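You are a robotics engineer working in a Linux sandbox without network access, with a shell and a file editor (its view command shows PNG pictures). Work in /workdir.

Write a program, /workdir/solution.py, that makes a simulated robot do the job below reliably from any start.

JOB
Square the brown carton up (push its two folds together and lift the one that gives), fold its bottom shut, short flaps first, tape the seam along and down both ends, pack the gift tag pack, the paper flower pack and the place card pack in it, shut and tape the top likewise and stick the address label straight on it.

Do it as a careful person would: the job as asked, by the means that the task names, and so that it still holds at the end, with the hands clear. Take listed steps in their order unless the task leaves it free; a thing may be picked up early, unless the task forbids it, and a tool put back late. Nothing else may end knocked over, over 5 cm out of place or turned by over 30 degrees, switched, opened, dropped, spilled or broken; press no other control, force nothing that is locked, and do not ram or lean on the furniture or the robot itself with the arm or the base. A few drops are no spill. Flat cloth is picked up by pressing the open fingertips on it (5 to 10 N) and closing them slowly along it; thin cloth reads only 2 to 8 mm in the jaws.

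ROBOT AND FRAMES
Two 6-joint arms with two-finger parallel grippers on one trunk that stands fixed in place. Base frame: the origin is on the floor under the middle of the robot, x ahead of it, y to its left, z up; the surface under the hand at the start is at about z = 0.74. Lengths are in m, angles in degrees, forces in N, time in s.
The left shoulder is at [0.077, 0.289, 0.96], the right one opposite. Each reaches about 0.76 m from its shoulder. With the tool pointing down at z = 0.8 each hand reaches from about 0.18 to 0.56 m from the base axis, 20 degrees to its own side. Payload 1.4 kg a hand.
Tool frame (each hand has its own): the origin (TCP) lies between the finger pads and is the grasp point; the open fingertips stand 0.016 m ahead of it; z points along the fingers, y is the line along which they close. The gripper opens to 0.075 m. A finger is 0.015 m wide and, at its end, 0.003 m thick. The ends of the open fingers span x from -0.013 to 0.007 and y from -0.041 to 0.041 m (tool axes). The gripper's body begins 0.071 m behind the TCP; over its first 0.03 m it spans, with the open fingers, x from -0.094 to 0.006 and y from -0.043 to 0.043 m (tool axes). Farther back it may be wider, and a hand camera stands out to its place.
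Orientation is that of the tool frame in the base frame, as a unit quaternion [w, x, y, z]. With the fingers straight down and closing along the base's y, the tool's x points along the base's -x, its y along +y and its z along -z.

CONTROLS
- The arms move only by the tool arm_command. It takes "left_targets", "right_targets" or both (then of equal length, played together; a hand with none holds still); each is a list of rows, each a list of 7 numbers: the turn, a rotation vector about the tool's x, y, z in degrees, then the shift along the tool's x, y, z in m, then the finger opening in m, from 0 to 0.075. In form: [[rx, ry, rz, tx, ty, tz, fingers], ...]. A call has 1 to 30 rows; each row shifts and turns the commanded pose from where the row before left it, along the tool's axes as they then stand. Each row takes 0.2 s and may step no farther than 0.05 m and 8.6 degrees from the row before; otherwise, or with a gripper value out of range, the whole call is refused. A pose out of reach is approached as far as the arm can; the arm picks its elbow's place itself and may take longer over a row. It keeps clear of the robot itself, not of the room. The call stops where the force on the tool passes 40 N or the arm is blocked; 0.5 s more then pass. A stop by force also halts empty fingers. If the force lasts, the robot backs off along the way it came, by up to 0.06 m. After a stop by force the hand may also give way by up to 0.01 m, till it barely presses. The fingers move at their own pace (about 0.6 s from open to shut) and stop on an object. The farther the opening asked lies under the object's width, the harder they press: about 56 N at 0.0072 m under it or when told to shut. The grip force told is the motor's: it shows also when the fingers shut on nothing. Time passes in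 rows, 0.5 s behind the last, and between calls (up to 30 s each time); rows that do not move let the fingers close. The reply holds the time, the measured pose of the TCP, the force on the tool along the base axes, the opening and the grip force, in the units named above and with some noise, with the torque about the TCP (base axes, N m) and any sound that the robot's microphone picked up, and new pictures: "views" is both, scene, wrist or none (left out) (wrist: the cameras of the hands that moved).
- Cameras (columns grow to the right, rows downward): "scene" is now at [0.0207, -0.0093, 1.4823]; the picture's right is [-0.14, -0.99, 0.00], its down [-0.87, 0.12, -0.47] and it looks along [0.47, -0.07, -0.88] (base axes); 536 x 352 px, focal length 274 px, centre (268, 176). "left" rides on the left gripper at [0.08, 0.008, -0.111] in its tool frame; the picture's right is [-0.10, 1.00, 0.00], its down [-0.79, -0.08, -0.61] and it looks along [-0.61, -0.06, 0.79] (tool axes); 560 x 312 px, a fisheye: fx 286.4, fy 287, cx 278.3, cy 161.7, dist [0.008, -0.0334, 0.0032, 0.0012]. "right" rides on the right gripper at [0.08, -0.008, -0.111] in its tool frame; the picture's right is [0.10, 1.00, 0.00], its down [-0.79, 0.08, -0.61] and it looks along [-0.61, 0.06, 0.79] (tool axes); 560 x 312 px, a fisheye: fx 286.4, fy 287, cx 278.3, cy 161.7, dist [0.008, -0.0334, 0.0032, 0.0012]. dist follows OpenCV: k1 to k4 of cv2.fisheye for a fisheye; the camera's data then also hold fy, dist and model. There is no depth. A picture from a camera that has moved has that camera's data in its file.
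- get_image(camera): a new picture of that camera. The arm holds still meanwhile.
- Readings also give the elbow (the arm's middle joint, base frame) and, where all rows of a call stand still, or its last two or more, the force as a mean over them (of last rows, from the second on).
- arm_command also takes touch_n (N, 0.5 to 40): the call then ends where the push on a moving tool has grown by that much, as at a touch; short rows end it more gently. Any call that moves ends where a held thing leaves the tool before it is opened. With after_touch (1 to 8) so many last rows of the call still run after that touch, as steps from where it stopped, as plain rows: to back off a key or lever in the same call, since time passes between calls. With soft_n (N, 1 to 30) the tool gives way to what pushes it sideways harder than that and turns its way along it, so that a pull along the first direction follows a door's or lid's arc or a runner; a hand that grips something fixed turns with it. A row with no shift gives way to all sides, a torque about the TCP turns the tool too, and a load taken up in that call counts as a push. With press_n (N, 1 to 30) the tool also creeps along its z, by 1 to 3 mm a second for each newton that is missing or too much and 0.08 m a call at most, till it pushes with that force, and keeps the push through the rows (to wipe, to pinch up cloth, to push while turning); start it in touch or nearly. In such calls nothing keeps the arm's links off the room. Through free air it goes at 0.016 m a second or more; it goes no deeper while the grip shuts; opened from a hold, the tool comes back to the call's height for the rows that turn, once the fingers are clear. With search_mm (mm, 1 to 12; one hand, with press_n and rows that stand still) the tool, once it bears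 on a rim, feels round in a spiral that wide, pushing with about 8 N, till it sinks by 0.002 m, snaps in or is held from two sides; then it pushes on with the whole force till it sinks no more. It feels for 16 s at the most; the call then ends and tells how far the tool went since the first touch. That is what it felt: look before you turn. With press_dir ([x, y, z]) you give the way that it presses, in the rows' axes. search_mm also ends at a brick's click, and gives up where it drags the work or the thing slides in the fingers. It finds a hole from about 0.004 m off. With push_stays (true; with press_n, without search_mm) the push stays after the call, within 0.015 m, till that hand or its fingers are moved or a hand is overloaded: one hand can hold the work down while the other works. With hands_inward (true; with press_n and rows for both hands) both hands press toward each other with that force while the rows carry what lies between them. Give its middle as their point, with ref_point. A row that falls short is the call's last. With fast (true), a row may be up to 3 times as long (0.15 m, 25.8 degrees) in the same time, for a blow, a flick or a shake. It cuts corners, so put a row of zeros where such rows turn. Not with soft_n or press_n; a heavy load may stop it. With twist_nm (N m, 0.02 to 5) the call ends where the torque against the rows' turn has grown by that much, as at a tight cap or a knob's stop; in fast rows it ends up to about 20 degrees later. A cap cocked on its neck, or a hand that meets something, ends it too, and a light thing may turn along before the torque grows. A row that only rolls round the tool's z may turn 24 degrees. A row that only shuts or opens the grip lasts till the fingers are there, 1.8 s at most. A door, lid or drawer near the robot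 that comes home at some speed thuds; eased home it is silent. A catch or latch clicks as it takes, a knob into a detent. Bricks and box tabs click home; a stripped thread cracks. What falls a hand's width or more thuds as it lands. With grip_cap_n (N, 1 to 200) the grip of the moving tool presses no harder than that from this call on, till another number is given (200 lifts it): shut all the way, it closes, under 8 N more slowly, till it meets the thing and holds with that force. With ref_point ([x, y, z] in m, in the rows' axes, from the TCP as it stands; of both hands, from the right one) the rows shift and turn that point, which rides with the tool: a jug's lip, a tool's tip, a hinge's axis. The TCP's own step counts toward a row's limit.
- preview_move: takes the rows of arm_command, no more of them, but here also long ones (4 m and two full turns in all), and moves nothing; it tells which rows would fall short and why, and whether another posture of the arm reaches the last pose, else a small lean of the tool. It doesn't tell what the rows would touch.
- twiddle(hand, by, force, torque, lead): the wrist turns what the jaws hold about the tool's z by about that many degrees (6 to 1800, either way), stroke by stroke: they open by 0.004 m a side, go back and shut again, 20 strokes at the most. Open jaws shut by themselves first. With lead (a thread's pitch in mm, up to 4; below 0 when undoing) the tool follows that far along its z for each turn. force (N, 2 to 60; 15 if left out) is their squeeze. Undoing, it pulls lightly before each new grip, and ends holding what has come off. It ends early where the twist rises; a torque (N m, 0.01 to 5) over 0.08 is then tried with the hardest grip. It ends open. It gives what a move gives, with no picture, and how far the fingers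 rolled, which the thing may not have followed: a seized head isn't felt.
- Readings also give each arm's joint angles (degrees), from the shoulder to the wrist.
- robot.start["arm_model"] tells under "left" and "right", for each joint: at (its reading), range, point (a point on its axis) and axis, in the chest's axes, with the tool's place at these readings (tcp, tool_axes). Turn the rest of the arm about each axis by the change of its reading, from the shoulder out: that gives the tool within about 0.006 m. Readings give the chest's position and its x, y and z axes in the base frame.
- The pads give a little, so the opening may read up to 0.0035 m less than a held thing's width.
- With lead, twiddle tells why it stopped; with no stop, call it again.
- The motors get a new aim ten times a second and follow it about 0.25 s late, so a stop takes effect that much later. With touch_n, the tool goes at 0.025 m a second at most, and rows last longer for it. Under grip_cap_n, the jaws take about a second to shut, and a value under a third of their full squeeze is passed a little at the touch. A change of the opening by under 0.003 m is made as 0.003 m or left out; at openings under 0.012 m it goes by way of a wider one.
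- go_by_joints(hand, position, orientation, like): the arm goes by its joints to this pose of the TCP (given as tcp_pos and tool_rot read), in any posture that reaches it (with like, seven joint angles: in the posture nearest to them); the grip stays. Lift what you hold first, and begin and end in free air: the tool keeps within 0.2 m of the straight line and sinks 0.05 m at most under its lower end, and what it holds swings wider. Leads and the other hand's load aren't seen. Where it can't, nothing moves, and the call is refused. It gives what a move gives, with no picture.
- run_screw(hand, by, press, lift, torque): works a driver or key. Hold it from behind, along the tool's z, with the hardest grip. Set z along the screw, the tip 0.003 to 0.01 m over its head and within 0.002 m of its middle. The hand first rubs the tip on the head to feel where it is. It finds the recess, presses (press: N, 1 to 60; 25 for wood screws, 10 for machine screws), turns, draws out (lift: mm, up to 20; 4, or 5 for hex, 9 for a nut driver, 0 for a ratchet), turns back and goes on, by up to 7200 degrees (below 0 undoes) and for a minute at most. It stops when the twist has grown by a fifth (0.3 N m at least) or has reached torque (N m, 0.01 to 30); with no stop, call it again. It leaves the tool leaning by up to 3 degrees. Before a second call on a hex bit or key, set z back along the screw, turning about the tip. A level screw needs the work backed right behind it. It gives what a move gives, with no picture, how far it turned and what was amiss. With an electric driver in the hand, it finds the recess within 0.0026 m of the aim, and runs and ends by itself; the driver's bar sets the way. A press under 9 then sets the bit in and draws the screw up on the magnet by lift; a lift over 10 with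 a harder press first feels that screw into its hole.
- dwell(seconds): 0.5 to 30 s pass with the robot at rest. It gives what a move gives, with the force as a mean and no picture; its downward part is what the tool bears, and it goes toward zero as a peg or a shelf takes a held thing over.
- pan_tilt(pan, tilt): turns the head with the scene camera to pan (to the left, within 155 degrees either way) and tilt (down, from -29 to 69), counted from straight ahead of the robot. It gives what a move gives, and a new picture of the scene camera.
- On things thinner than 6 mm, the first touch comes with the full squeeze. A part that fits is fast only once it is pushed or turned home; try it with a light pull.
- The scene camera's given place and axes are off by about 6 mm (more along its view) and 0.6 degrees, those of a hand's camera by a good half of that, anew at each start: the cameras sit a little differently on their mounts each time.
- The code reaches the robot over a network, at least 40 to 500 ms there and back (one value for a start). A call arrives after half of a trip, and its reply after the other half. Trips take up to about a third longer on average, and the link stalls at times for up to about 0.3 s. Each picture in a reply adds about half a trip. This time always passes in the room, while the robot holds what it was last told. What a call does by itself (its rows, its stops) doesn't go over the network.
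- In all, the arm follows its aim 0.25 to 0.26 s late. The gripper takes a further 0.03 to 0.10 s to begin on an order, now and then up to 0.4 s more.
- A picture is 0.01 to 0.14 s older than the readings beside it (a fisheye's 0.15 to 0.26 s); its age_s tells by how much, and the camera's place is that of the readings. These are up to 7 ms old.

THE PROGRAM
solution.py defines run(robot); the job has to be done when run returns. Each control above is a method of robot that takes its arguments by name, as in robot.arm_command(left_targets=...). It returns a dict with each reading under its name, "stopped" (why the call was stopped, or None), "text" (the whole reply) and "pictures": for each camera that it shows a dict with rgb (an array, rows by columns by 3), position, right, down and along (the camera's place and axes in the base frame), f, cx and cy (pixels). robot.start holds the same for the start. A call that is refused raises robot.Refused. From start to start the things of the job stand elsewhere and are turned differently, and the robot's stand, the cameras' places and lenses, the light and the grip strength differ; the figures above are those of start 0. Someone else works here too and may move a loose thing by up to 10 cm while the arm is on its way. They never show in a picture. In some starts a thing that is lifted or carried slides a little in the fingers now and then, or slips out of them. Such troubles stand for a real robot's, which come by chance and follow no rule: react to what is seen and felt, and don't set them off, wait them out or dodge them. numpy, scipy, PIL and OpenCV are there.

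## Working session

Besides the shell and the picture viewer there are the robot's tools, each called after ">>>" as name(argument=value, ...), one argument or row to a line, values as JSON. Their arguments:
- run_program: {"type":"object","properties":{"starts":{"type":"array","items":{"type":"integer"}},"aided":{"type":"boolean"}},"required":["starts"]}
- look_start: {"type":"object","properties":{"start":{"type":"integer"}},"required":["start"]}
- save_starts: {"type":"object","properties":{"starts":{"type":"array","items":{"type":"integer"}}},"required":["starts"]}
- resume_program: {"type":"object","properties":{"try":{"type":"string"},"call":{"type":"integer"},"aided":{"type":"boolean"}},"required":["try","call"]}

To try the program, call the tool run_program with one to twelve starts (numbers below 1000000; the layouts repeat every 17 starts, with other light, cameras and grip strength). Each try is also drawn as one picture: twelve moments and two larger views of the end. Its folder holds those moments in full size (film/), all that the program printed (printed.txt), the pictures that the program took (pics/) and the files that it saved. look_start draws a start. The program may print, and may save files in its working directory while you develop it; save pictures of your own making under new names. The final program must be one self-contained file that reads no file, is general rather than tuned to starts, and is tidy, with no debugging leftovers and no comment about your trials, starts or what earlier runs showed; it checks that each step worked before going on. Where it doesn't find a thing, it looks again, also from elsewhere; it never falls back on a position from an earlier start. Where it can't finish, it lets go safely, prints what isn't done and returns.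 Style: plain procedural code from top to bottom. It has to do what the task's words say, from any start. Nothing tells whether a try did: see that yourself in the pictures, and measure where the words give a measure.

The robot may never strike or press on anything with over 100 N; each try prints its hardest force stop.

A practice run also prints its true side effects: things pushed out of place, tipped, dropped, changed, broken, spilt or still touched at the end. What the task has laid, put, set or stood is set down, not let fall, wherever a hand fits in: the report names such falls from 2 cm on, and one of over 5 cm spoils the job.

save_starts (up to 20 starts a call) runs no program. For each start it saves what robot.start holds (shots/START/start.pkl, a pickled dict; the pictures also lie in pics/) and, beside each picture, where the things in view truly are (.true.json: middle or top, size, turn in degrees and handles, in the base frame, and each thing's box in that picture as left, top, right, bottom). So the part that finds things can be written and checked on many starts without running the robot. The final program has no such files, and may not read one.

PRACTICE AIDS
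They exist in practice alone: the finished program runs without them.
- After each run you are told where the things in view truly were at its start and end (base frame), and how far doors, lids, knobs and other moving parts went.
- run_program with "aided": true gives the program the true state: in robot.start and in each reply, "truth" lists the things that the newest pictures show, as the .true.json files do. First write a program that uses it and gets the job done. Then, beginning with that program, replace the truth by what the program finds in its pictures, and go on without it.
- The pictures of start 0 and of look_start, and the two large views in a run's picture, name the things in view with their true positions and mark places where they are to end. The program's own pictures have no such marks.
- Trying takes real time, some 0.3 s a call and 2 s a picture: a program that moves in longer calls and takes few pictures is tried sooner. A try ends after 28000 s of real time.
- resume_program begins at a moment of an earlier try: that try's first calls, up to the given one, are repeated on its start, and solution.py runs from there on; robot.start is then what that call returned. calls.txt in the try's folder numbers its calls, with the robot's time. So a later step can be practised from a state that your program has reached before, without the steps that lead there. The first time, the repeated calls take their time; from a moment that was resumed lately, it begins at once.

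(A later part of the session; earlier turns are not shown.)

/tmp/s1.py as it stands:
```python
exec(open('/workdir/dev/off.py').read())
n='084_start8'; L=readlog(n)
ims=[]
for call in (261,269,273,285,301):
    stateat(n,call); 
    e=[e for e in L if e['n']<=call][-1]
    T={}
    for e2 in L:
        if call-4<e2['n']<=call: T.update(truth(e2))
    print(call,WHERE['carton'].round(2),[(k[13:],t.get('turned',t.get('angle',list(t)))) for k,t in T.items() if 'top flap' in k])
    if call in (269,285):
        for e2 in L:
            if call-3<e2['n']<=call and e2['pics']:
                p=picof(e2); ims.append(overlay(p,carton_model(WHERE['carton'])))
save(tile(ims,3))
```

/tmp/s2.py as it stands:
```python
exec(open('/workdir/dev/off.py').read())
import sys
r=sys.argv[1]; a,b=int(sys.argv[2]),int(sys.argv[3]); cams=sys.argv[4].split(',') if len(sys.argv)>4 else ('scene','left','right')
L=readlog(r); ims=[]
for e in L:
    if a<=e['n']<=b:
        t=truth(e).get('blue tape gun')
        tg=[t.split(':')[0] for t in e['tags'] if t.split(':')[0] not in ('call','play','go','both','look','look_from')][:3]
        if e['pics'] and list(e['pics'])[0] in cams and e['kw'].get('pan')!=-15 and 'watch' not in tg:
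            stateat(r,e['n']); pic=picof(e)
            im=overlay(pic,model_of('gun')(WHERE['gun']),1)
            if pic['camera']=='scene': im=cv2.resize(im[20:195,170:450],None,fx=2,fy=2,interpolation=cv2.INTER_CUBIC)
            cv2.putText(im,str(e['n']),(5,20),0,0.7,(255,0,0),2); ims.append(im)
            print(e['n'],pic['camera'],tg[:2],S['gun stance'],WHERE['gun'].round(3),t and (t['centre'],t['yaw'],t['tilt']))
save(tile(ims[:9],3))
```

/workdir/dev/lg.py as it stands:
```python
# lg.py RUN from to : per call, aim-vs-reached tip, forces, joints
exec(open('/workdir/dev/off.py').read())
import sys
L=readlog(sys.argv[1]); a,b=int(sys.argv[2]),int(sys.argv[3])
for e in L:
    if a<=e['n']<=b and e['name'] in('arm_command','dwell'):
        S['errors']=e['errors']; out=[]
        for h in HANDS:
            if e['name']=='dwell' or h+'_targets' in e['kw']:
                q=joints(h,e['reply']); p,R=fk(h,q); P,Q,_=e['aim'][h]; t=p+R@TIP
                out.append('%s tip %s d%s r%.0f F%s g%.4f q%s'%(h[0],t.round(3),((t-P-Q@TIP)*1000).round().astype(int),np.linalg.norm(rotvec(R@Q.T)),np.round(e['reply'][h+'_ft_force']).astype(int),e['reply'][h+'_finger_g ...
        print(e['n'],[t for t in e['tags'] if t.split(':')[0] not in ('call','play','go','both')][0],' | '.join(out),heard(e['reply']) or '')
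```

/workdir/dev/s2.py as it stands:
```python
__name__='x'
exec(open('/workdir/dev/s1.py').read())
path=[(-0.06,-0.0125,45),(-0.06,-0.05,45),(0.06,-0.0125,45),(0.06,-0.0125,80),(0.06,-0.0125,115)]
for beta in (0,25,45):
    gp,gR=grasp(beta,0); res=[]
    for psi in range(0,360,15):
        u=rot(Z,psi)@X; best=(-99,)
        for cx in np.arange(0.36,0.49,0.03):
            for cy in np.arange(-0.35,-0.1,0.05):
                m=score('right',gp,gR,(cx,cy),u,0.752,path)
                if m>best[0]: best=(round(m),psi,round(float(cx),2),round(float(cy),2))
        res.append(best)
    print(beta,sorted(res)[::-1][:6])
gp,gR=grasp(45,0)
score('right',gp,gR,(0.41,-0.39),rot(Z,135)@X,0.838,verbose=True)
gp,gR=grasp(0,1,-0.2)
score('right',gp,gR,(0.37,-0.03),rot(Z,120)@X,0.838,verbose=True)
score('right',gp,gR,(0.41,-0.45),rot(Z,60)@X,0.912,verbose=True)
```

>>> run_program(
  starts=[77,78,66,84],
  aided=true,
)

```text
start 77: the program ran to its end; ended at 429 s after 225 calls; force stops 0; side effects: order gun was dropped, not set down; picture: runs/099_start77/film.png
truly, at the start (base frame, m): brown carton middle [0.499, -0.193, 0.742], turned -118.0 degrees; gift tag pack middle [0.366, -0.004, 0.752], turned -171.0 degrees; brown carton inside top [0.464, -0.175, 0.818], turned -118.0 degrees; paper flower pack middle [0.404, 0.136, 0.757], turned -117.0 degrees; place card pack middle [0.512, 0.03, 0.755], turned -94.0 degrees; address label middle [0.621, 0.046, 0.815], turned -59.0 degrees; brown carton back bottom flap middle [0.355, -0.287, 0.751], turned to 0.0 degrees (shut 90.0, open 0.0); brown carton front bottom flap middle [0.425, -0.154, 0.742], turned to 0.0 degrees (shut 90.0, open 0.0); brown carton right bottom flap middle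 [0.342, -0.32, 0.744], turned to -0.0 degrees (shut 90.0, open 0.0); brown carton left bottom flap middle [0.445, -0.125, 0.748], turned to 0.0 degrees (shut 90.0, open 0.0); brown carton back wall middle [0.429, -0.326, 0.751], turned to 178.0 degrees (shut 90.0, open 0.0); brown carton left wall middle [0.515, -0.162, 0.748], turned to 2.0 degrees (shut 90.0, open 0.0); brown carton back top flap middle [0.503, -0.365, 0.751], turned to 0.0 degrees (shut 90.0, open 0.0); brown carton front top flap middle [0.573, -0.232, 0.742], turned to 0.0 degrees (shut 90.0, open 0.0); brown carton left top flap middle [0.586, -0.199, 0.748], turned to 0.0 degrees (shut 90.0, open 0.0)
truly, at the end (base frame, m): brown carton middle [0.476, -0.156, 0.756], turned -109.0 degrees; gift tag pack middle [0.366, -0.004, 0.752], turned -171.0 degrees; brown carton inside top [0.439, -0.148, 0.833], turned -109.0 degrees; paper flower pack middle [0.404, 0.136, 0.757], turned -117.0 degrees; place card pack middle [0.512, 0.03, 0.755], turned -94.0 degrees; address label middle [0.621, 0.046, 0.815], turned -59.0 degrees; brown carton right bottom flap middle [0.339, -0.304, 0.748], turned to 0.1 degrees (shut 90.0, open 0.0); brown carton back bottom flap middle [0.347, -0.27, 0.757], turned to 0.3 degrees (shut 90.0, open 0.0); brown carton right wall middle [0.415, -0.33, 0.746], turned to 2.0 degrees (shut 90.0, open 0.0); brown carton back wall middle [0.426, -0.298, 0.755], turned to 178.0 degrees (shut 90.0, open 0.0)
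truly, parts that move: brown carton back bottom flap turns from 90 (shut) to 0 (open) degrees: 0 at the start, 0 to 0.3 on the way, 0.3 at the end; brown carton front bottom flap turns from 90 (shut) to 0 (open) degrees: 0 at the start, 0 to 0.8 on the way, 0.8 at the end; brown carton right bottom flap turns from 90 (shut) to 0 (open) degrees: -0 at the start, -0 to 0.1 on the way, 0.1 at the end; brown carton left bottom flap turns from 90 (shut) to 0 (open) degrees: 0 at the start, 0 to 0 on the way, 0 at the end; brown carton back wall turns from 90 (shut) to 0 (open) degrees: 178 at the start, 178 to 178 on the way, 178 at the end; brown carton left wall turns from 90 (shut) to 0 (open) degrees: 2 at the start, 2 to 2 on the way, 2 at the end; brown carton back top flap turns from 90 (shut) to 0 (open) degrees: 0 at the start, 0 to 0.4 on the way, 0.1 at the end; brown carton front top flap turns from 90 (shut) to 0 (open) degrees: 0 at the start, 0 to 1 on the way, 1 at the end
#41 find #41 find #53 layi Trouble in d: drop 0.94
[#71 flat [ 48 -63 101] T0 4 2] #81 d Trouble in d: drop 1.00
[#99 flat [ 54 -56 102] T0 5 3] [#110 flat [ 46 -61 101] T0 4 2] #120 d thud Trouble in d: drop 0.85
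[#138 flat [ 61 -54  80] T0 2 2] [#149 flat [ 50 -59  77] T0 3 -1] [#160 flat [ 46 -61  76] T0 4 -2] #170 d thud Trouble in d: drop 0.81
[#188 flat [ 47 -68  85] T0 3 1] [#199 flat [ 45 -62  70] T0 9 -14] #209 d thud #221 back #225 away

start 78: the program ran to its end; ended at 544 s after 259 calls; force stops 0; side effects: order gun was dropped, not set down; picture: runs/099_start78/film.png
truly, at the start (base frame, m): brown carton middle [0.458, -0.274, 0.742], turned -79.0 degrees; gift tag pack middle [0.345, -0.056, 0.752], turned -29.0 degrees; brown carton inside top [0.419, -0.282, 0.818], turned -79.0 degrees; paper flower pack middle [0.305, 0.096, 0.757], turned 27.0 degrees; place card pack middle [0.433, 0.087, 0.755], turned -105.0 degrees; address label middle [0.572, 0.095, 0.815], turned -84.0 degrees; brown carton left bottom flap middle [0.373, -0.255, 0.748], turned to 0.0 degrees (shut 90.0, open 0.0); brown carton front bottom flap middle [0.375, -0.29, 0.742], turned to 0.0 degrees (shut 90.0, open 0.0); brown carton left wall middle [0.451, -0.24, 0.748], turned to 2.0 degrees (shut 90.0, open 0.0); brown carton left top flap middle [0.529, -0.224, 0.748], turned to 0.0 degrees (shut 90.0, open 0.0); brown carton back bottom flap middle [0.404, -0.437, 0.751], turned to 0.0 degrees (shut 90.0, open 0.0); brown carton front top flap middle [0.54, -0.258, 0.742], turned to 0.0 degrees (shut 90.0, open 0.0); brown carton back wall middle [0.486, -0.421, 0.751], turned to 178.0 degrees (shut 90.0, open 0.0); brown carton back top flap middle [0.569, -0.405, 0.751], turned to 0.0 degrees (shut 90.0, open 0.0)
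truly, at the end (base frame, m): brown carton middle [0.465, -0.248, 0.742], turned -81.0 degrees; gift tag pack middle [0.345, -0.056, 0.752], turned -29.0 degrees; brown carton inside top [0.426, -0.254, 0.818], turned -81.0 degrees; paper flower pack middle [0.305, 0.096, 0.757], turned 27.0 degrees; place card pack middle [0.433, 0.087, 0.755], turned -105.0 degrees; address label middle [0.572, 0.095, 0.815], turned -84.0 degrees; brown carton back bottom flap middle [0.404, -0.409, 0.751], turned to -0.4 degrees (shut 90.0, open 0.0); brown carton right bottom flap middle [0.413, -0.443, 0.745], turned to 0.7 degrees (shut 90.0, open 0.0); brown carton back wall middle [0.487, -0.396, 0.751], turned to 178.0 degrees (shut 90.0, open 0.0); brown carton front bottom flap middle [0.382, -0.26, 0.742], turned to 0.6 degrees (shut 90.0, open 0.0)
truly, parts that move: brown carton left bottom flap turns from 90 (shut) to 0 (open) degrees: 0 at the start, -1.1 to 0.1 on the way, -0.2 at the end; brown carton front bottom flap turns from 90 (shut) to 0 (open) degrees: 0 at the start, 0 to 1.1 on the way, 0.6 at the end; brown carton left wall turns from 90 (shut) to 0 (open) degrees: 2 at the start, 2 to 2 on the way, 2 at the end; brown carton left top flap turns from 90 (shut) to 0 (open) degrees: 0 at the start, 0 to 0.4 on the way, 0.3 at the end; brown carton back bottom flap turns from 90 (shut) to 0 (open) degrees: 0 at the start, -0.4 to 0.6 on the way, -0.4 at the end; brown carton front top flap turns from 90 (shut) to 0 (open) degrees: 0 at the start, 0 to 0.1 on the way, 0.1 at the end; brown carton back wall turns from 90 (shut) to 0 (open) degrees: 178 at the start, 178 to 178 on the way, 178 at the end; brown carton back top flap turns from 90 (shut) to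 0 (open) degrees: 0 at the start, 0 to 0.4 on the way, 0.2 at the end
#41 find #41 find #53 layi Trouble in d: drop 0.85
[#71 heel [ 43 -63  81] T90 2 2] [#80 flat [ 56 -67  47] T0 1 -2] [#91 flat [ 46 -67  54] T0 4 5] #101 d thud Trouble in d: drop 0.99
[#119 heel [ 43 -59 103] T90 9 3] [#128 flat [ 56 -59  74] T0 5 3] [#139 flat [ 48 -66  74] T0 5 4] #149 d thud Trouble in d: drop 0.98
[#167 heel [ 42 -58  87] T90 1 3] [#176 flat [ 56 -60  65] T0 3 -1] [#187 flat [ 47 -67  65] T0 4 -1] #197 d thud Trouble in d: drop 0.78
[#215 heel [ 44 -67  78] T90 3 -4] [#224 flat [ 58 -71  60] T0 5 4] [#235 flat [ 46 -68  62] T0 5 6] #245 d thud #255 back #259 away

start 66: the program ran to its end; ended at 279 s after 149 calls; force stops 1, the hardest at 41 N; side effects: none; picture: runs/099_start66/film.png
truly, at the start (base frame, m): brown carton middle [0.317, -0.05, 0.742], turned -90.0 degrees; gift tag pack middle [0.215, 0.121, 0.752], turned 43.0 degrees; brown carton inside top [0.277, -0.05, 0.818], turned -90.0 degrees; paper flower pack middle [0.201, 0.261, 0.757], turned -1.0 degrees; place card pack middle [0.339, 0.147, 0.755], turned 9.0 degrees; address label middle [0.444, 0.2, 0.815], turned -90.0 degrees; brown carton left bottom flap middle [0.237, -0.015, 0.748], turned to 0.0 degrees (shut 90.0, open 0.0); brown carton front bottom flap middle [0.233, -0.05, 0.742], turned to 0.0 degrees (shut 90.0, open 0.0); brown carton left wall middle [0.317, -0.015, 0.748], turned to 2.0 degrees (shut 90.0, open 0.0); label feeder middle [0.477, 0.2, 0.777], turned -90.0 degrees; brown carton left top flap middle [0.397, -0.015, 0.748], turned to 0.0 degrees (shut 90.0, open 0.0); brown carton front top flap middle [0.401, -0.05, 0.742], turned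 to 0.0 degrees (shut 90.0, open 0.0); brown carton back bottom flap middle [0.233, -0.2, 0.751], turned to 0.0 degrees (shut 90.0, open 0.0); brown carton back wall middle [0.317, -0.2, 0.751], turned to 178.0 degrees (shut 90.0, open 0.0); brown carton back top flap middle [0.401, -0.2, 0.751], turned to 0.0 degrees (shut 90.0, open 0.0); blue tape gun middle [0.357, -0.415, 0.769], turned 0.0 degrees
truly, at the end (base frame, m): gift tag pack middle [0.215, 0.121, 0.752], turned 43.0 degrees; brown carton inside top [0.277, -0.05, 0.818], turned -90.0 degrees; paper flower pack middle [0.201, 0.261, 0.757], turned -1.0 degrees; place card pack middle [0.339, 0.147, 0.755], turned 9.0 degrees; address label middle [0.444, 0.2, 0.815], turned -90.0 degrees; blue tape gun middle [0.351, -0.413, 0.769], turned 0.0 degrees; brown carton right bottom flap middle [0.237, -0.235, 0.744], turned to -0.0 degrees (shut 90.0, open 0.0); brown carton back bottom flap middle [0.233, -0.2, 0.751], turned to 0.0 degrees (shut 90.0, open 0.0); brown carton right wall middle [0.317, -0.235, 0.744], turned to 2.0 degrees (shut 90.0, open 0.0)
truly, parts that move: brown carton left bottom flap turns from 90 (shut) to 0 (open) degrees: 0 at the start, 0 to 0 on the way, 0 at the end; brown carton front bottom flap turns from 90 (shut) to 0 (open) degrees: 0 at the start, 0 to 0 on the way, 0 at the end; brown carton left wall turns from 90 (shut) to 0 (open) degrees: 2 at the start, 2 to 2 on the way, 2 at the end; brown carton left top flap turns from 90 (shut) to 0 (open) degrees: 0 at the start, 0 to 0 on the way, 0 at the end; brown carton front top flap turns from 90 (shut) to 0 (open) degrees: 0 at the start, 0 to 0 on the way, 0 at the end; brown carton back bottom flap turns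 from 90 (shut) to 0 (open) degrees: 0 at the start, 0 to 0 on the way, 0 at the end; brown carton back wall turns from 90 (shut) to 0 (open) degrees: 178 at the start, 178 to 178 on the way, 178 at the end; brown carton back top flap turns from 90 (shut) to 0 (open) degrees: 0 at the start, 0 to 0 on the way, 0 at the end
#42 find #42 find #54 layi Trouble in d: drop 0.89
[#72 rned [ 30 -65 148] T176 7 2] [#83 rned [ 40 -59 145] T176 5 -1] [#111 flat [ 43 -64  31] T0 9 3] Trouble in d: stopped in row 4 (right hand): the force on the tool passed its limit at 41 N (the readings are from after the stop); the commanded pose is now the measured one
   at #121 t230 [('drop', 2181), ('move_gun', 1543), ('carry_gun', 1535), ('lay_gun', 1444), ('after_stop', 309)]
[#133 flat [ 45 -57  38] T0 8 4] #133 d thud #145 back #149 away

start 84: the program ran to its end; ended at 453 s after 236 calls; force stops 0; side effects: order gun was dropped, not set down; picture: runs/099_start84/film.png
truly, at the start (base frame, m): brown carton middle [0.419, -0.159, 0.742], turned -101.0 degrees; gift tag pack middle [0.339, 0.075, 0.752], turned -80.0 degrees; brown carton inside top [0.38, -0.151, 0.818], turned -101.0 degrees; paper flower pack middle [0.324, 0.237, 0.757], turned -119.0 degrees; place card pack middle [0.435, 0.138, 0.755], turned -91.0 degrees; address label middle [0.515, 0.15, 0.815], turned -78.0 degrees; brown carton front bottom flap middle [0.337, -0.143, 0.742], turned to 0.0 degrees (shut 90.0, open 0.0); brown carton back bottom flap middle [0.309, -0.29, 0.751], turned to 0.0 degrees (shut 90.0, open 0.0); brown carton back wall middle [0.391, -0.306, 0.751], turned to 178.0 degrees (shut 90.0, open 0.0); brown carton left bottom flap middle [0.347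, -0.109, 0.748], turned to 0.0 degrees (shut 90.0, open 0.0); brown carton left wall middle [0.426, -0.124, 0.748], turned to 2.0 degrees (shut 90.0, open 0.0); brown carton front top flap middle [0.501, -0.174, 0.742], turned to 0.0 degrees (shut 90.0, open 0.0); brown carton left top flap middle [0.504, -0.139, 0.748], turned to 0.0 degrees (shut 90.0, open 0.0); brown carton back top flap middle [0.473, -0.322, 0.751], turned to 0.0 degrees (shut 90.0, open 0.0); blue tape gun middle [0.53, -0.46, 0.769], turned 7.0 degrees; carton leaflet middle [0.772, -0.132, 0.873], turned -89.0 degrees
truly, at the end (base frame, m): brown carton middle [0.407, -0.138, 0.742], turned -98.0 degrees; gift tag pack middle [0.339, 0.075, 0.752], turned -80.0 degrees; brown carton inside top [0.368, -0.132, 0.819], turned -98.0 degrees; paper flower pack middle [0.324, 0.237, 0.757], turned -119.0 degrees; place card pack middle [0.435, 0.138, 0.755], turned -91.0 degrees; address label middle [0.515, 0.15, 0.815], turned -78.0 degrees; brown carton right bottom flap middle [0.303, -0.31, 0.744], turned to 0.1 degrees (shut 90.0, open 0.0); brown carton back bottom flap middle [0.304, -0.275, 0.751], turned to 0.3 degrees (shut 90.0, open 0.0); brown carton right wall middle [0.382, -0.321, 0.744], turned to 2.0 degrees (shut 90.0, open 0.0); brown carton back wall middle [0.387, -0.286, 0.751], turned to 178.0 degrees (shut 90.0, open 0.0)
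truly, parts that move: brown carton front bottom flap turns from 90 (shut) to 0 (open) degrees: 0 at the start, 0 to 0 on the way, -0 at the end; brown carton back bottom flap turns from 90 (shut) to 0 (open) degrees: 0 at the start, 0 to 0.3 on the way, 0.3 at the end; brown carton back wall turns from 90 (shut) to 0 (open) degrees: 178 at the start, 178 to 178 on the way, 178 at the end; brown carton left bottom flap turns from 90 (shut) to 0 (open) degrees: 0 at the start, 0 to 0 on the way, 0 at the end; brown carton left wall turns from 90 (shut) to 0 (open) degrees: 2 at the start, 2 to 2 on the way, 2 at the end; brown carton front top flap turns from 90 (shut) to 0 (open) degrees: 0 at the start, 0 to 0 on the way, -0 at the end; brown carton left top flap turns from 90 (shut) to 0 (open) degrees: 0 at the start, 0 to 0.4 on the way, 0.4 at the end; brown carton back top flap turns from 90 (shut) to 0 (open) degrees: 0 at the start, 0 to 0.4 on the way, 0.4 at the end
#41 find #41 find #53 layi Trouble in d: drop 0.84
[#71 heel [ 47 -59  59] T90 6 -2] [#80 flat [ 59 -67  46] T0 6 3] [#91 flat [ 49 -60  46] T0 7 3] #101 d thud Trouble in d: drop 0.95
[#119 flat [ 52 -61 106] T0 5 4] [#130 flat [ 46 -58 111] T0 7 4] #140 d thud Trouble in d: drop 0.88
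[#158 flat [ 57 -68  64] T0 9 12] [#169 flat [ 48 -60  56] T0 6 3] #179 d thud Trouble in d: drop 0.82
[#197 flat [ 49 -65  75] T0 5 -1] [#208 flat [ 46 -58  75] T0 1 -2] #220 d #232 back #236 away
```

```bash
cd /workdir; python3 dev/lg.py 099_start66 111 128 | cut -c1-200; echo; python3 dev/lg.py 094_start63 298 312 | cut -c1-200; python3 /tmp/s2.py 099_start66 105 134
```

```text
112 travel:422 r tip [ 0.342 -0.695  0.879] d[-47 -90   2] r75 F[-6  5 -1] g0.0747 q[59 37 86] 
113 fingers:390 r tip [ 0.342 -0.695  0.878] d[-1 -2  0] r0 F[-5  6 -1] g0.0747 q[59 37 86] 
115 take_gun:1423 r tip [ 0.342 -0.689  0.75 ] d[ 0 -1  2] r0 F[0 0 1] g0.0598 q[62 61 60] 
116 fingers:390 r tip [ 0.343 -0.689  0.749] d[ 1 -1  1] r0 F[ 2 -2  2] g0.0217 q[62 61 59] 
117 take_gun:1430 r tip [ 0.344 -0.686  0.788] d[2 2 0] r1 F[ 2 -2  0] g0.0223 q[58 59 65] 
118 lay_gun:1443 r tip [ 0.367 -0.626  0.787] d[ 4  0 -1] r1 F[ 5 -4 -1] g0.0214 q[50 74 57] 
119 lay_gun:1444 r tip [ 0.361 -0.629  0.783] d[-2 -3 35] r2 F[1 1 6] g0.0217 q[51 75 56] 
122 clear_hands:1995 r tip [ 0.362 -0.63   0.783] d[ 1 -1  1] r0 F[0 0 1] g0.0217 q[51 74 57] 
123 fingers:390 l tip [0.152 0.54  0.985] d[0 0 0] r0 F[0 0 0] g0.0750 q[ 6 93 84] 
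124 lay_gun:1443 r tip [ 0.367 -0.625  0.788] d[4 1 0] r1 F[ 3 -2 -3] g0.0217 q[50 73 58] 
125 lay_gun:1444 r tip [ 0.358 -0.626  0.771] d[-5  0 23] r2 F[ 4  5 36] g0.0214 q[52 75 56] 
126 fingers:390 r tip [ 0.362 -0.627  0.75 ] d[-1  0  2] r0 F[0 0 2] g0.0595 q[54 76 52] 
127 lay_gun:1447 r tip [ 0.362 -0.627  0.837] d[-1 -1 -1] r0 F[ 1  0 -1] g0.0595 q[47 68 67] 
128 travel:422 l tip [0.151 0.54  0.984] d[-1  0 -1] r0 F[1 1 1] g0.0750 q[ 6 94 84] | r tip [ 0.151 -0.541  0.984] d[-212   85  146] r103 F[ 2 -3  2] g0.0595 q[ 7 92 82] 

299 travel:419 r tip [ 0.557 -0.552  0.88 ] d[ 62 -63  -1] r44 F[-6  3 -1] g0.0751 q[42 66 37] 
300 fingers:387 r tip [ 0.558 -0.552  0.88 ] d[ 0 -1  0] r0 F[-2  1  0] g0.0751 q[42 66 37] 
302 take_gun:1419 r tip [ 0.589 -0.609  0.748] d[-12   9  -2] r4 F[-2  1  0] g0.0599 q[70 44 34] 
303 fingers:387 r tip [ 0.603 -0.617  0.751] d[2 1 1] r0 F[-7  3  0] g0.0218 q[71 42 31] 
304 take_gun:1426 r tip [ 0.599 -0.615  0.783] d[-2  3 -8] r1 F[ 6 -4 -5] g0.0218 q[69 39 37] 
307 clear_hands:1990 r tip [ 0.598 -0.615  0.778] d[ 0  1 -5] r0 F[ 4 -2 -4] g0.0218 q[69 39 37] 
308 fingers:387 l tip [0.15  0.539 0.983] d[0 0 0] r0 F[1 1 0] g0.0747 q[ 5 95 78] 
309 lay_gun:1439 r tip [ 0.345 -0.609  0.79 ] d[-1  2  0] r1 F[ 3 -2 -6] g0.0218 q[39 91 46] 
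310 lay_gun:1440 r tip [ 0.348 -0.613  0.751] d[ 2 -3  0] r1 F[ 1  0 -1] g0.0218 q[43 94 38] 
311 fingers:387 r tip [ 0.345 -0.61   0.75 ] d[0 0 0] r0 F[-2  0 -1] g0.0599 q[43 94 38] 
312 lay_gun:1443 r tip [ 0.345 -0.61   0.838] d[ 0  0 -2] r0 F[-2  2  0] g0.0599 q[35 87 54] 
107 scene ['turn_head', 'find_fallen_gun'] flat [ 0.433 -0.633 24.263] ([0.39, -0.635, 0.769], 28.0, 0)
111 right ['look_along', 'find_fallen_gun'] flat [ 0.435 -0.639 30.692] ([0.39, -0.635, 0.769], 28.0, 0)
114 right ['reach_over', 'reach_over'] flat [ 0.435 -0.634 30.044] ([0.39, -0.635, 0.769], 28.0, 0)
129 scene ['turn_head', 'find_fallen_gun'] flat [ 0.449 -0.563 30.767] ([0.405, -0.572, 0.769], 34.0, 0)
133 right ['look_along', 'find_fallen_gun'] flat [ 0.449 -0.569 37.523] ([0.405, -0.572, 0.769], 34.0, 0)
```

View /workdir/pics/a.png

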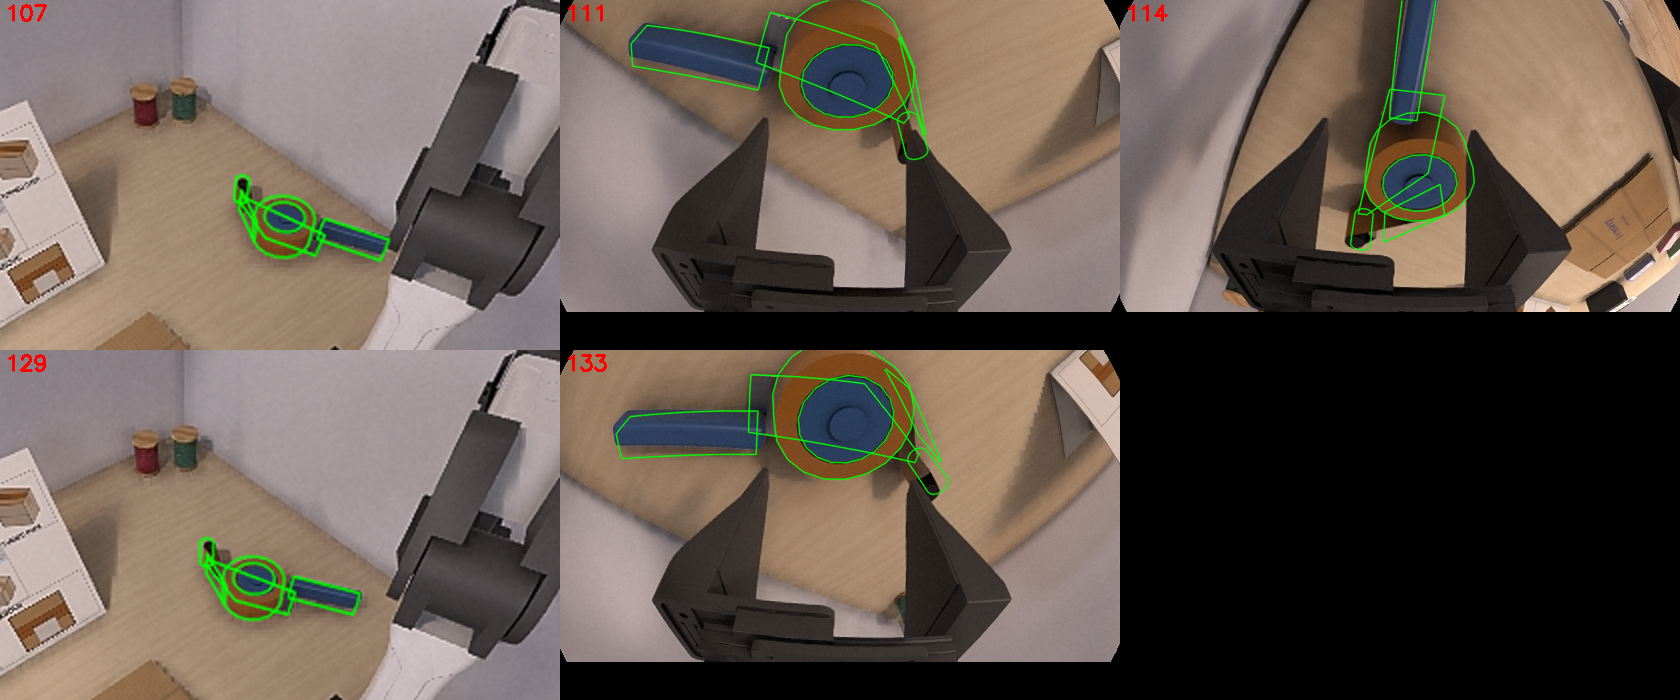

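```bash
cd /workdir; cat src/h_fold.py; cat src/?_*.py | grep -v "#dev$" | awk '{ if (length($0)>140) n++ } END {print n, NR}'; cat src/?_*.py | grep -v "#dev$" | awk '{print length($0)}' | sort -n | tail -5
```

```text
# ---------------------------------------------------------------- squaring the carton and folding its flaps

def squaring_place():
    """The nearest place where both hands can work on the flat carton, and from where it need not go to the right, which would skew it."""
    v = WHERE['flat carton']
    return vec(np.clip(v[0], 0.41, 0.44), min(v[1], -0.245), np.clip(v[2], -4, 4))


def find_flat_carton():
    travel(**{h: (flat(WHERE['flat carton'], 0.92) + vec(-0.07, SIDE[h] * 0.3, 0), rot(Y, -20) @ DOWN, []) for h in HANDS})
    if not locate('flat carton', look('scene'), WHERE['flat carton'], 0.13, np.arange(-36, 37, 6)):
        find_again('flat carton')
        note('flat carton', np.r_[WHERE['flat carton'][:2], wrap(WHERE['flat carton'][2], 180)])


def line_up():
    """Slides the flat carton under two fingertips to where it can be squared."""
    def goal(h, v, up, down=0.0, pull=NOTHING):
        s = SIDE[h]
        return tip(flat(v, 0.751 - 0.002 * s + up) + rot(Z, v[2]) @ Y * s * 0.12, rot(X, -s * 20) @ rot(Y, lean) @ DOWN, pull - Z * down)
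    for _ in range(4):
        v, wanted = WHERE['flat carton'], squaring_place()
        if np.all(np.abs(wanted - v) < (0.02, 0.02, 6)):
            return
        lean = 8 if wanted[0] > v[0] + 0.01 else -12
        travel(grip=0.0, **{h: goal(h, v, 0.05) for h in HANDS})
        if not has_moved('flat carton', model_of('flat carton')):
            pull = {h: 3 * unit(goal(h, wanted, 0)[0] - goal(h, v, 0)[0]) for h in HANDS}
            both(goal, [(v, 0.016)], step=0.018)
            both(goal, [(v, 0), (v, 0, 4), (v, 0, 8)], step=0.008)
            go(**{h: [goal(h, v + (wanted - v) * t, 0, 8, pull[h]) for t in (0.1, 0.4, 0.7, 1)] for h in HANDS}, step=0.012)
            both(goal, [(wanted, 0), (wanted, 0.05)], step=0.02)
            note('flat carton', wanted)
        find_flat_carton()
    raise Trouble('the flat carton does not slide')


def flex(height, push):
    """Pushes the folds together and lifts the right one half way, once. Tells whether it gave.

    A flat carton gives only to a push along the plane between its layers. So the left fingers' corner rests on the table,
    and the right fingers' corner is set at this height above it."""
    corner = {h: vec(0.006, -SIDE[h] * 0.003, 0.016) for h in HANDS}
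    level = dict.fromkeys(HANDS, TABLE)
    v = WHERE['flat carton']
    W = rot(Z, v[2])

    def goal(h, out, up=None, angle=2.0, force=0.0):
        s = SIDE[h]
        R = W @ rot(X, -s * 22) @ rot(Y, -20) @ DOWN
        if h == 'left':
            y, z = 0.185 + max(out, 0.006), 0.002 if up is None else up
        else:
            y, z = -0.035 - 0.15 * cos(angle) - out, 0.15 * (sin(angle) - sin(2)) + (height if up is None else up)
        at = flat(v, level[h] + z) + W @ Y * (y - s * 0.0003 * force)
        return at - R @ corner[h], R, [(W @ vec(0, -s * force, -0.12 * force * (s > 0)), corner[h])]

    def place(h):
        return pose(h)[0] + pose(h)[1] @ corner[h]

    def span():
        return np.linalg.norm(place('left') - place('right'))
    travel(grip=0.0, **{h: goal(h, 0.014, 0.045) for h in HANDS})
    if has_moved('flat carton', model_of('flat carton')):
        return False
    both(goal, [(0.014, 0.014)], step=0.016)
    both(goal, [(0.014, -0.005)], step=0.0065)
    S['level'] = {h: place(h)[2] + 0.28 * (place(h)[2] - TABLE + 0.005) - 0.0022 for h in HANDS}
    level.update(S['level'])
    both(goal, [(0.014, 0.012), (0.007, 0.012), (0.007,)], step=0.007)
    level['right'] += S['level']['right'] + height - place('right')[2]
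    both(goal, [(-0.008,), (-0.008, None, 2, 5)], step=0.005)
    gave = False
    if span() > 0.353:
        both(goal, [(-0.006, None, *w) for w in ((2, push), (8, push), (14, push - 2), (22, 12), (32, 8), (46, 5))], step=0.01)
        gave = 0.33 < span() < 0.355
        if gave:
            call('dwell', seconds=3)
        both(goal, [(-0.006, None, angle, 4) for angle in (32, 18, 6)], step=0.016)
    pushed = (place('left') - flat(v)) @ W @ Y - 0.185
    both(goal, [(0.016, 0.013), (0.016, 0.05)], step=0.016)
    note('flat carton', v + flat(W @ Y * pushed))
    return gave


def ease_creases():
    for height, push in ((0.0105, 19), (0.009, 22), (0.0105, 22), (0.012, 22), (0.0105, 24), (0.0075, 24)):
        find_flat_carton()
        line_up()
        if flex(height, push):
            S['stance'] = 'lying'
            note_carton(np.r_[WHERE['flat carton'], -82, np.zeros(8)])
            del ROOM['flat carton']
            return
    raise Trouble('neither fold of the carton gives')


def square():
    """Pushes the folds together, lifts the right one and folds it well over, since it springs back."""
    def at(y, z):
        v = WHERE['carton']
        return flat(v, z) + rot(Z, v[2]) @ Y * (0.106 - 0.075 * sin(v[3]) + y)

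    def hand(y, z, lean, fy=0, fz=0):
        W = rot(Z, WHERE['carton'][2])
        return tip(at(y, z), W @ rot(X, lean) @ rot(Y, -20) @ DOWN, W @ vec(0, fy, fz))

    def lifter(angle, lean, fy, fz, shift=0.0, deep=0.012):
        return hand(shift - 0.213 - 0.152 * cos(angle) + deep * sin(lean) - 0.004 * cos(lean),
                    0.744 + 0.152 * sin(angle) - deep * cos(lean) - 0.004 * sin(lean), lean, fy, fz)
    if WHERE['carton'][3] > -7:
        return
    approach(lambda h: hand(0.018, 0.79, -20) if h == 'left' else hand(-0.385, 0.79, 3))
    shift = np.clip(WHERE['flat carton'][1] + 0.125 - at(0, 0)[1], -0.055, 0)
    for shear in (-65, -45, -25, 0):
        foresee('lying', np.r_[at(shift * (shear > -30) - 0.111 + 0.075 * sin(shear), 0)[:2], WHERE['carton'][2], shear, np.zeros(8)])
    left, right = (S['level'][h] + 0.003 for h in HANDS)
    go(left=[hand(0.018, left + 0.01, -20)], right=[hand(-0.385, right + 0.01, 3)], step=0.02)
    go(left=[hand(0.016, left + 0.001, -20), hand(0.005, left, -20, -3, -3), hand(0.005, left, -20, -12, -6)],
       right=[hand(-0.383, right + 0.001, 3), hand(-0.374, right + 0.001, 3, 3), hand(-0.367, right + 0.001, 3, 14, -1)], step=0.007)
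    go(left=[hand(0.005, left + up, -20, fy, fz) for up, fy, fz in ((0, -12, -6), (0, -10, -6), (0.001, -6, -4), (0.002, -3, -2),
                                                                    (0.004, -2, 0), (0.009, -2, 0), (0.017, -2, 0))],
       right=[lifter(9, 3, 14, -1, deep=0.008)] + [lifter(*w, -1) for w in ((16, 3, 12), (30, 0, 8), (45, -5, 4), (60, -15, 3),
                                                                             (72, -22, 3), (84, -30, 3))], step=0.012)
    go(left=[hand(0.005 + shift, 0.76, -25, -3), hand(0.007 + shift, 0.756, -35, -1)],
       right=[lifter(84, -30, 2, -1, shift), lifter(98, -40, 3, -8, shift)], step=0.012)
    go(left=[hand(0.02 + shift, 0.82, -25), hand(0.06 + shift, 0.89, -25), hand(0.215 + shift, 0.94, -25)])
    go(right=[lifter(angle, -35, 1, -4, shift) for angle in (115, 128, 138)], step=0.012)
    call('dwell', seconds=11)
    go(right=[lifter(angle, -30, 0, -1, shift) for angle in (120, 105, 90)] + [hand(-0.25 + shift, 0.91, -25), hand(-0.3 + shift, 0.94, -10)], step=0.015)
    watch()
    if WHERE['carton'][3] < -7:
        raise Trouble('the carton does not stay square')


def stand_up():
    """Pinches the upper flap that faces the robot and stands the carton on its far end, at the working spot."""
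    def pinch(hinge, heading, slope, back=0.0):
        F = rot(Z, heading) @ rot(Y, slope)
        z = F @ rot(Z, -10) @ X
        return hinge - F[:, 0] * (0.052 + back), frame(z, np.cross(-F[:, 2], z)), []

    def before(h, lower, back):
        W = rot(Z, WHERE['carton'][2])
        return pinch(flat(WHERE['carton'], 0.894) - W @ (X * HEIGHT / 2 + lower * vec(0.012, 0, 0.022)), WHERE['carton'][2], 35, back)

    def tipped(angle, slope, lift=0.0, back=0.0):
        return pinch(S['spot'] + vec(-0.075, 0, TABLE + lift) + rot(Y, angle) @ vec(-HEIGHT - (0.004 if taped else FLAP), 0, 0.15), 0, slope, back)
    if S['stance'] != 'lying':
        return
    taped = len(WHERE['carton']) == 8
    S['spot'] = working_spot(-0.21, 0.2) if taped else working_spot()
    if not 0.385 < WHERE['carton'][0] < 0.5:
        slide_to_spot()
    travel(left=AWAY['left'])
    approach(before, 0.3, 0.07, grip=0.07, hands=['right'])
    go(right=[before('right', 1, 0.04), before('right', 1, 0)], step=0.02)
    go(right=[before('right', 0, 0)], grip=0.0, hold=3, step=0.01)
    if gap('right') < 0.001:
        raise Trouble('the flap is not in the fingers')
    foresee('lying', np.r_[S['spot'][:2] - (0.06, 0), 0, WHERE['carton'][3:]])
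    foresee('upright' if taped else 'on its flaps', np.r_[S['spot'][:2], 0, WHERE['carton'][3:]])
    aloft = flat(WHERE['carton'], 0.94 if taped else 0.978) - X * 0.02
    go(right=[pinch(aloft, WHERE['carton'][2], 62), tipped(68, 75, 0.028)], step=0.016)
    go(right=[tipped(68, 75), tipped(78, 76), tipped(90, 76)], step=0.012)
    fingers('right', 0.05)
    go(right=[tipped(90, 65, back=0.055)], step=0.02)
    watch()
    if S['stance'] == 'lying':
        raise Trouble('the carton does not stand')


RAMPS = {'left': rot(X, -45) @ rot(Y, -35) @ rot(Z, -90) @ DOWN, 'right': rot(X, 46) @ rot(Y, -4) @ DOWN}


def spread_long_flaps():
    """Bends the long flaps outward, out of the short ones' way, by pressing the fingers' slopes on their edges."""
    def goal(h, angle, out=0, down=0, up=0.0):
        (rim, W), s = carton(), SIDE[h]
        return tip(rim + W @ vec(-s * (0.051 + FLAP * sin(angle)), s * 0.02, FLAP * cos(angle) - 0.012 + up), W @ RAMPS[h], W @ vec(-s * out, 0, -down))
    if WHERE['carton'][LONG].max() < -6:
        return
    approach(goal, 0, 0, 0, 0.045)
    foresee_flaps(LONG, -12)
    both(goal, [(0, 0, 0, 0.005), (0, 1, 1), (10, 2.5, 5), (20, 3, 6), (28, 3, 6)], step=0.008, hold=10)
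    both(goal, [(10,), (0,), (0, 0, 0, 0.05)], step=0.015)
    watch()
    if WHERE['carton'][LONG].max() > 1:
        raise Trouble('a long flap leans inward')


def spread_short_flaps():
    """Bends the short flaps outward, out of the hand's way."""
    def goal(h, angle, out=0, down=0, up=0.0):
        (rim, W), s = carton(), SIDE[h]
        return tip(rim + W @ vec(0, s * (0.087 + FLAP * sin(angle)), FLAP * cos(angle) - 0.02 + up),
                   W @ rot(X, -s * 45) @ rot(Z, -s * 90) @ DOWN, W @ vec(0, s * out, -down))
    if WHERE['carton'][SHORT].max() < -12:
        return
    approach(goal, 0, 0, 0, 0.05)
    foresee_flaps(SHORT, -24)
    both(goal, [(0, 0, 0, 0.005), (0, 1, 1), (10, 2, 3), (25, 2, 4), (45, 2, 4)], step=0.01, hold=10)
    both(goal, [(20,), (0,), (0, 0, 0, 0.05)], step=0.02)
    watch()
    if WHERE['carton'][SHORT].max() > -5:
        raise Trouble('a short flap stays in the way')


def fold_short_flaps():
    """Folds the short flaps far into the carton and holds them there, so that they spring back to about level."""
    def goal(h, angle, radius=0.058, out=0.0, force=0.0):
        (rim, W), s = carton(), SIDE[h]
        return tip(rim + W @ (vec(0, s * 0.108, -0.004) + rot(X, s * angle) @ vec(0, s * (0.004 + out), radius)),
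                   W @ rot(Y, -12) @ rot(X, -s * np.interp(angle, (0, 90, 150), (48, 37, 26))) @ rot(Z, -s * 90) @ DOWN,
                   W @ rot(X, s * angle) @ Y * -s * force)
    approach(goal, 0, 0.11, 0.06)
    foresee_flaps(SHORT, 88)
    both(goal, [(0, 0.045, 0.06), (0, 0.05, 0.03)], step=0.02)
    both(goal, [(0, 0.05)] + [(angle, 0.058, 0, 3.5) for angle in range(15, 151, 15)], step=0.01)
    call('dwell', seconds=6)
    depth = carton()[0][2] - max(fingertips(h)[2] for h in HANDS)
    print('depth %.3f' % depth, end=' ')  #dev
    both(goal, [(110,), (90,), (70,), (50,), (20, 0.1, 0.03)], step=0.015)
    watch()
    if depth < 0.02 or WHERE['carton'][SHORT].min() < 55:
        raise Trouble('a short flap does not fold')


def fold_long_flaps():
    """Folds the long flaps shut and holds them there. They spring back to about 50 degrees."""
    def goal(h, angle, inward=0, down=0, up=0.0):
        (rim, W), s = carton(), SIDE[h]
        angle = min(0, WHERE['carton'][LONG][HANDS.index(h)]) if angle is None else angle
        u = FLAP * sin(angle) - 0.025
        v = max(FLAP * cos(angle) - 0.008, u * cos(angle) / max(sin(angle), 1e-3) + 0.003)
        return tip(rim + W @ vec(s * (FLAP - u), s * 0.035, v + up), W @ RAMPS[h], W @ vec(-s * inward, 0, -down))
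    approach(goal, None, 0, 0, 0.035)
    foresee_flaps(LONG, 52)
    both(goal, [(None, 0, 0, 0.005), (None, 1, 1), (10, 2.5, 6), (20, 3, 8)], step=0.008)
    both(goal, [(32, 3, 8), (45, 2, 7), (60, 1, 7), (75, 0.5, 7), (90, 0, 8)], step=0.01)
    call('dwell', seconds=8)
    height = max(fingertips(h)[2] for h in HANDS) - carton()[0][2]
    print('height %.3f' % height, end=' ')  #dev
    both(goal, [(75,), (60,), (50,), (45, 0, 0, 0.04)], step=0.015)
    watch()
    if height > 0.018 or WHERE['carton'][LONG].min() < 30:
        raise Trouble('a long flap does not fold')


def open_up():
    straighten(20)
    spread_long_flaps()
    spread_short_flaps()


def fold_shut():
    straighten(20)
    if WHERE['carton'][LONG].max() < 35:
        spread_long_flaps()
        fold_short_flaps()
    fold_long_flaps()
    S['strips'] = [0, 0]
16 2032
149
151
152
153
154
```

```bash
cd /workdir; grep -nE '^.{133,}$' src/?_*.py | grep -v "#dev$" | wc -l; grep -nE '^.{141,}$' src/?_*.py | grep -v "#dev$" | cut -c1-200
```

```text
37
src/c_move.py:53:    """A stop drops the orders of both hands. A soft arm may count as blocked though it has come to its last row: then they are given again."""
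src/d_see.py:52:    finger = np.vstack([block(vec(-0.0445, 0.015, -0.071), vec(0.101, 0.03, 0))[:4], block(vec(-0.0015, 0.0015, 0.016), vec(0.015, 0.003, 0))[:4]])
src/e_things.py:11:GUN_PLATE = np.array([(x, y, z) for z in (-0.028, -0.026) for x, y in ((-0.183, 0.019), (0, -0.008), (0, 0.004), (-0.082, 0.074), (-0.183, 0.074))])
src/e_things.py:16:               'on its heel': (rot(Y, -21) @ rot(X, -90), ROLL, TABLE + 0.055), 'on its nose': (rot(Y, 46) @ rot(X, -90), ROLL, TABLE + 0.055)}
src/e_things.py:19:SHAPES['feeder'] = [('black', block(vec(0, 0, 0.777), vec(0.118, 0.12, 0.074))), ('white', block(vec(-0.033, 0, 0.815), vec(0.1, 0.064, 0.0005)))]
src/e_things.py:25:LOAD_BALLS = {'label': [(0, 0, z, 0.035) for z in (0.035, 0.075)], **dict.fromkeys(PACKS, [(x, 0, 0.012, 0.028) for x in (-0.025, 0, 0.025)])}
src/h_fold.py:132:    go(right=[lifter(angle, -30, 0, -1, shift) for angle in (120, 105, 90)] + [hand(-0.25 + shift, 0.91, -25), hand(-0.3 + shift, 0.94, -10)], step=0.015)
src/h_fold.py:150:        return pinch(S['spot'] + vec(-0.075, 0, TABLE + lift) + rot(Y, angle) @ vec(-HEIGHT - (0.004 if taped else FLAP), 0, 0.15), 0, slope, back)
src/h_fold.py:182:        return tip(rim + W @ vec(-s * (0.051 + FLAP * sin(angle)), s * 0.02, FLAP * cos(angle) - 0.012 + up), W @ RAMPS[h], W @ vec(-s * out, 0, -down))
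src/i_tape.py:8:MOVING_GRIPS = [(vec(min(-0.215, lean / 1000 - 0.2), 0.033, 0.003 if slant else -0.005), rot(X, slant) @ rot(Y, -lean) @ rot(Z, flip) @ DOWN, slant)
src/i_tape.py:103:            key=lambda R: min(8, ease('right', goal(R, 0.02, 0.068), 0.0), leeway(ik('right', *goal(R, -0.06, 0.116)[:2]))) + 3 * R[:, 2] @ way)
src/i_tape.py:142:        v, sure = sight(lambda v: placed(gun_parts(stance, (pic['at'] - flat(v, GUN_HEIGHT)) @ rot(Z, v[2])), v), pic, guess, reach, turns, 0)
src/j_pack.py:8:BERTHS = {'gift tag pack': (0.036, 90, 16, FLOOR), 'paper flower pack': (-0.025, 90, -6, FLOOR), 'place card pack': (-0.022, 0, 0, FLOOR + 0.034)}
src/j_pack.py:29:        eases = [ease('left', tip(flat(v, z), R), opening, [name]) for v, z, opening in ((over, 0.85, 0.075), (start, 0.78, 0.02), (to, 0.78, 0.02))]
src/j_pack.py:33:    to = max((vec(x, y, start[2]) for x in np.arange(max(0.26, S['table edge'] + 0.018), 0.47, 0.02) for y in np.arange(-0.08, 0.15, 0.02)), key=worth)
src/k_run.py:43:            go(right=[gun_goal(at + vec(0, -0.01, 0.06), axes), gun_goal(vec(at[0], min(at[1], S['parking'][1] + 0.04), at[2] + 0.06), axes)], step=0.02)
```

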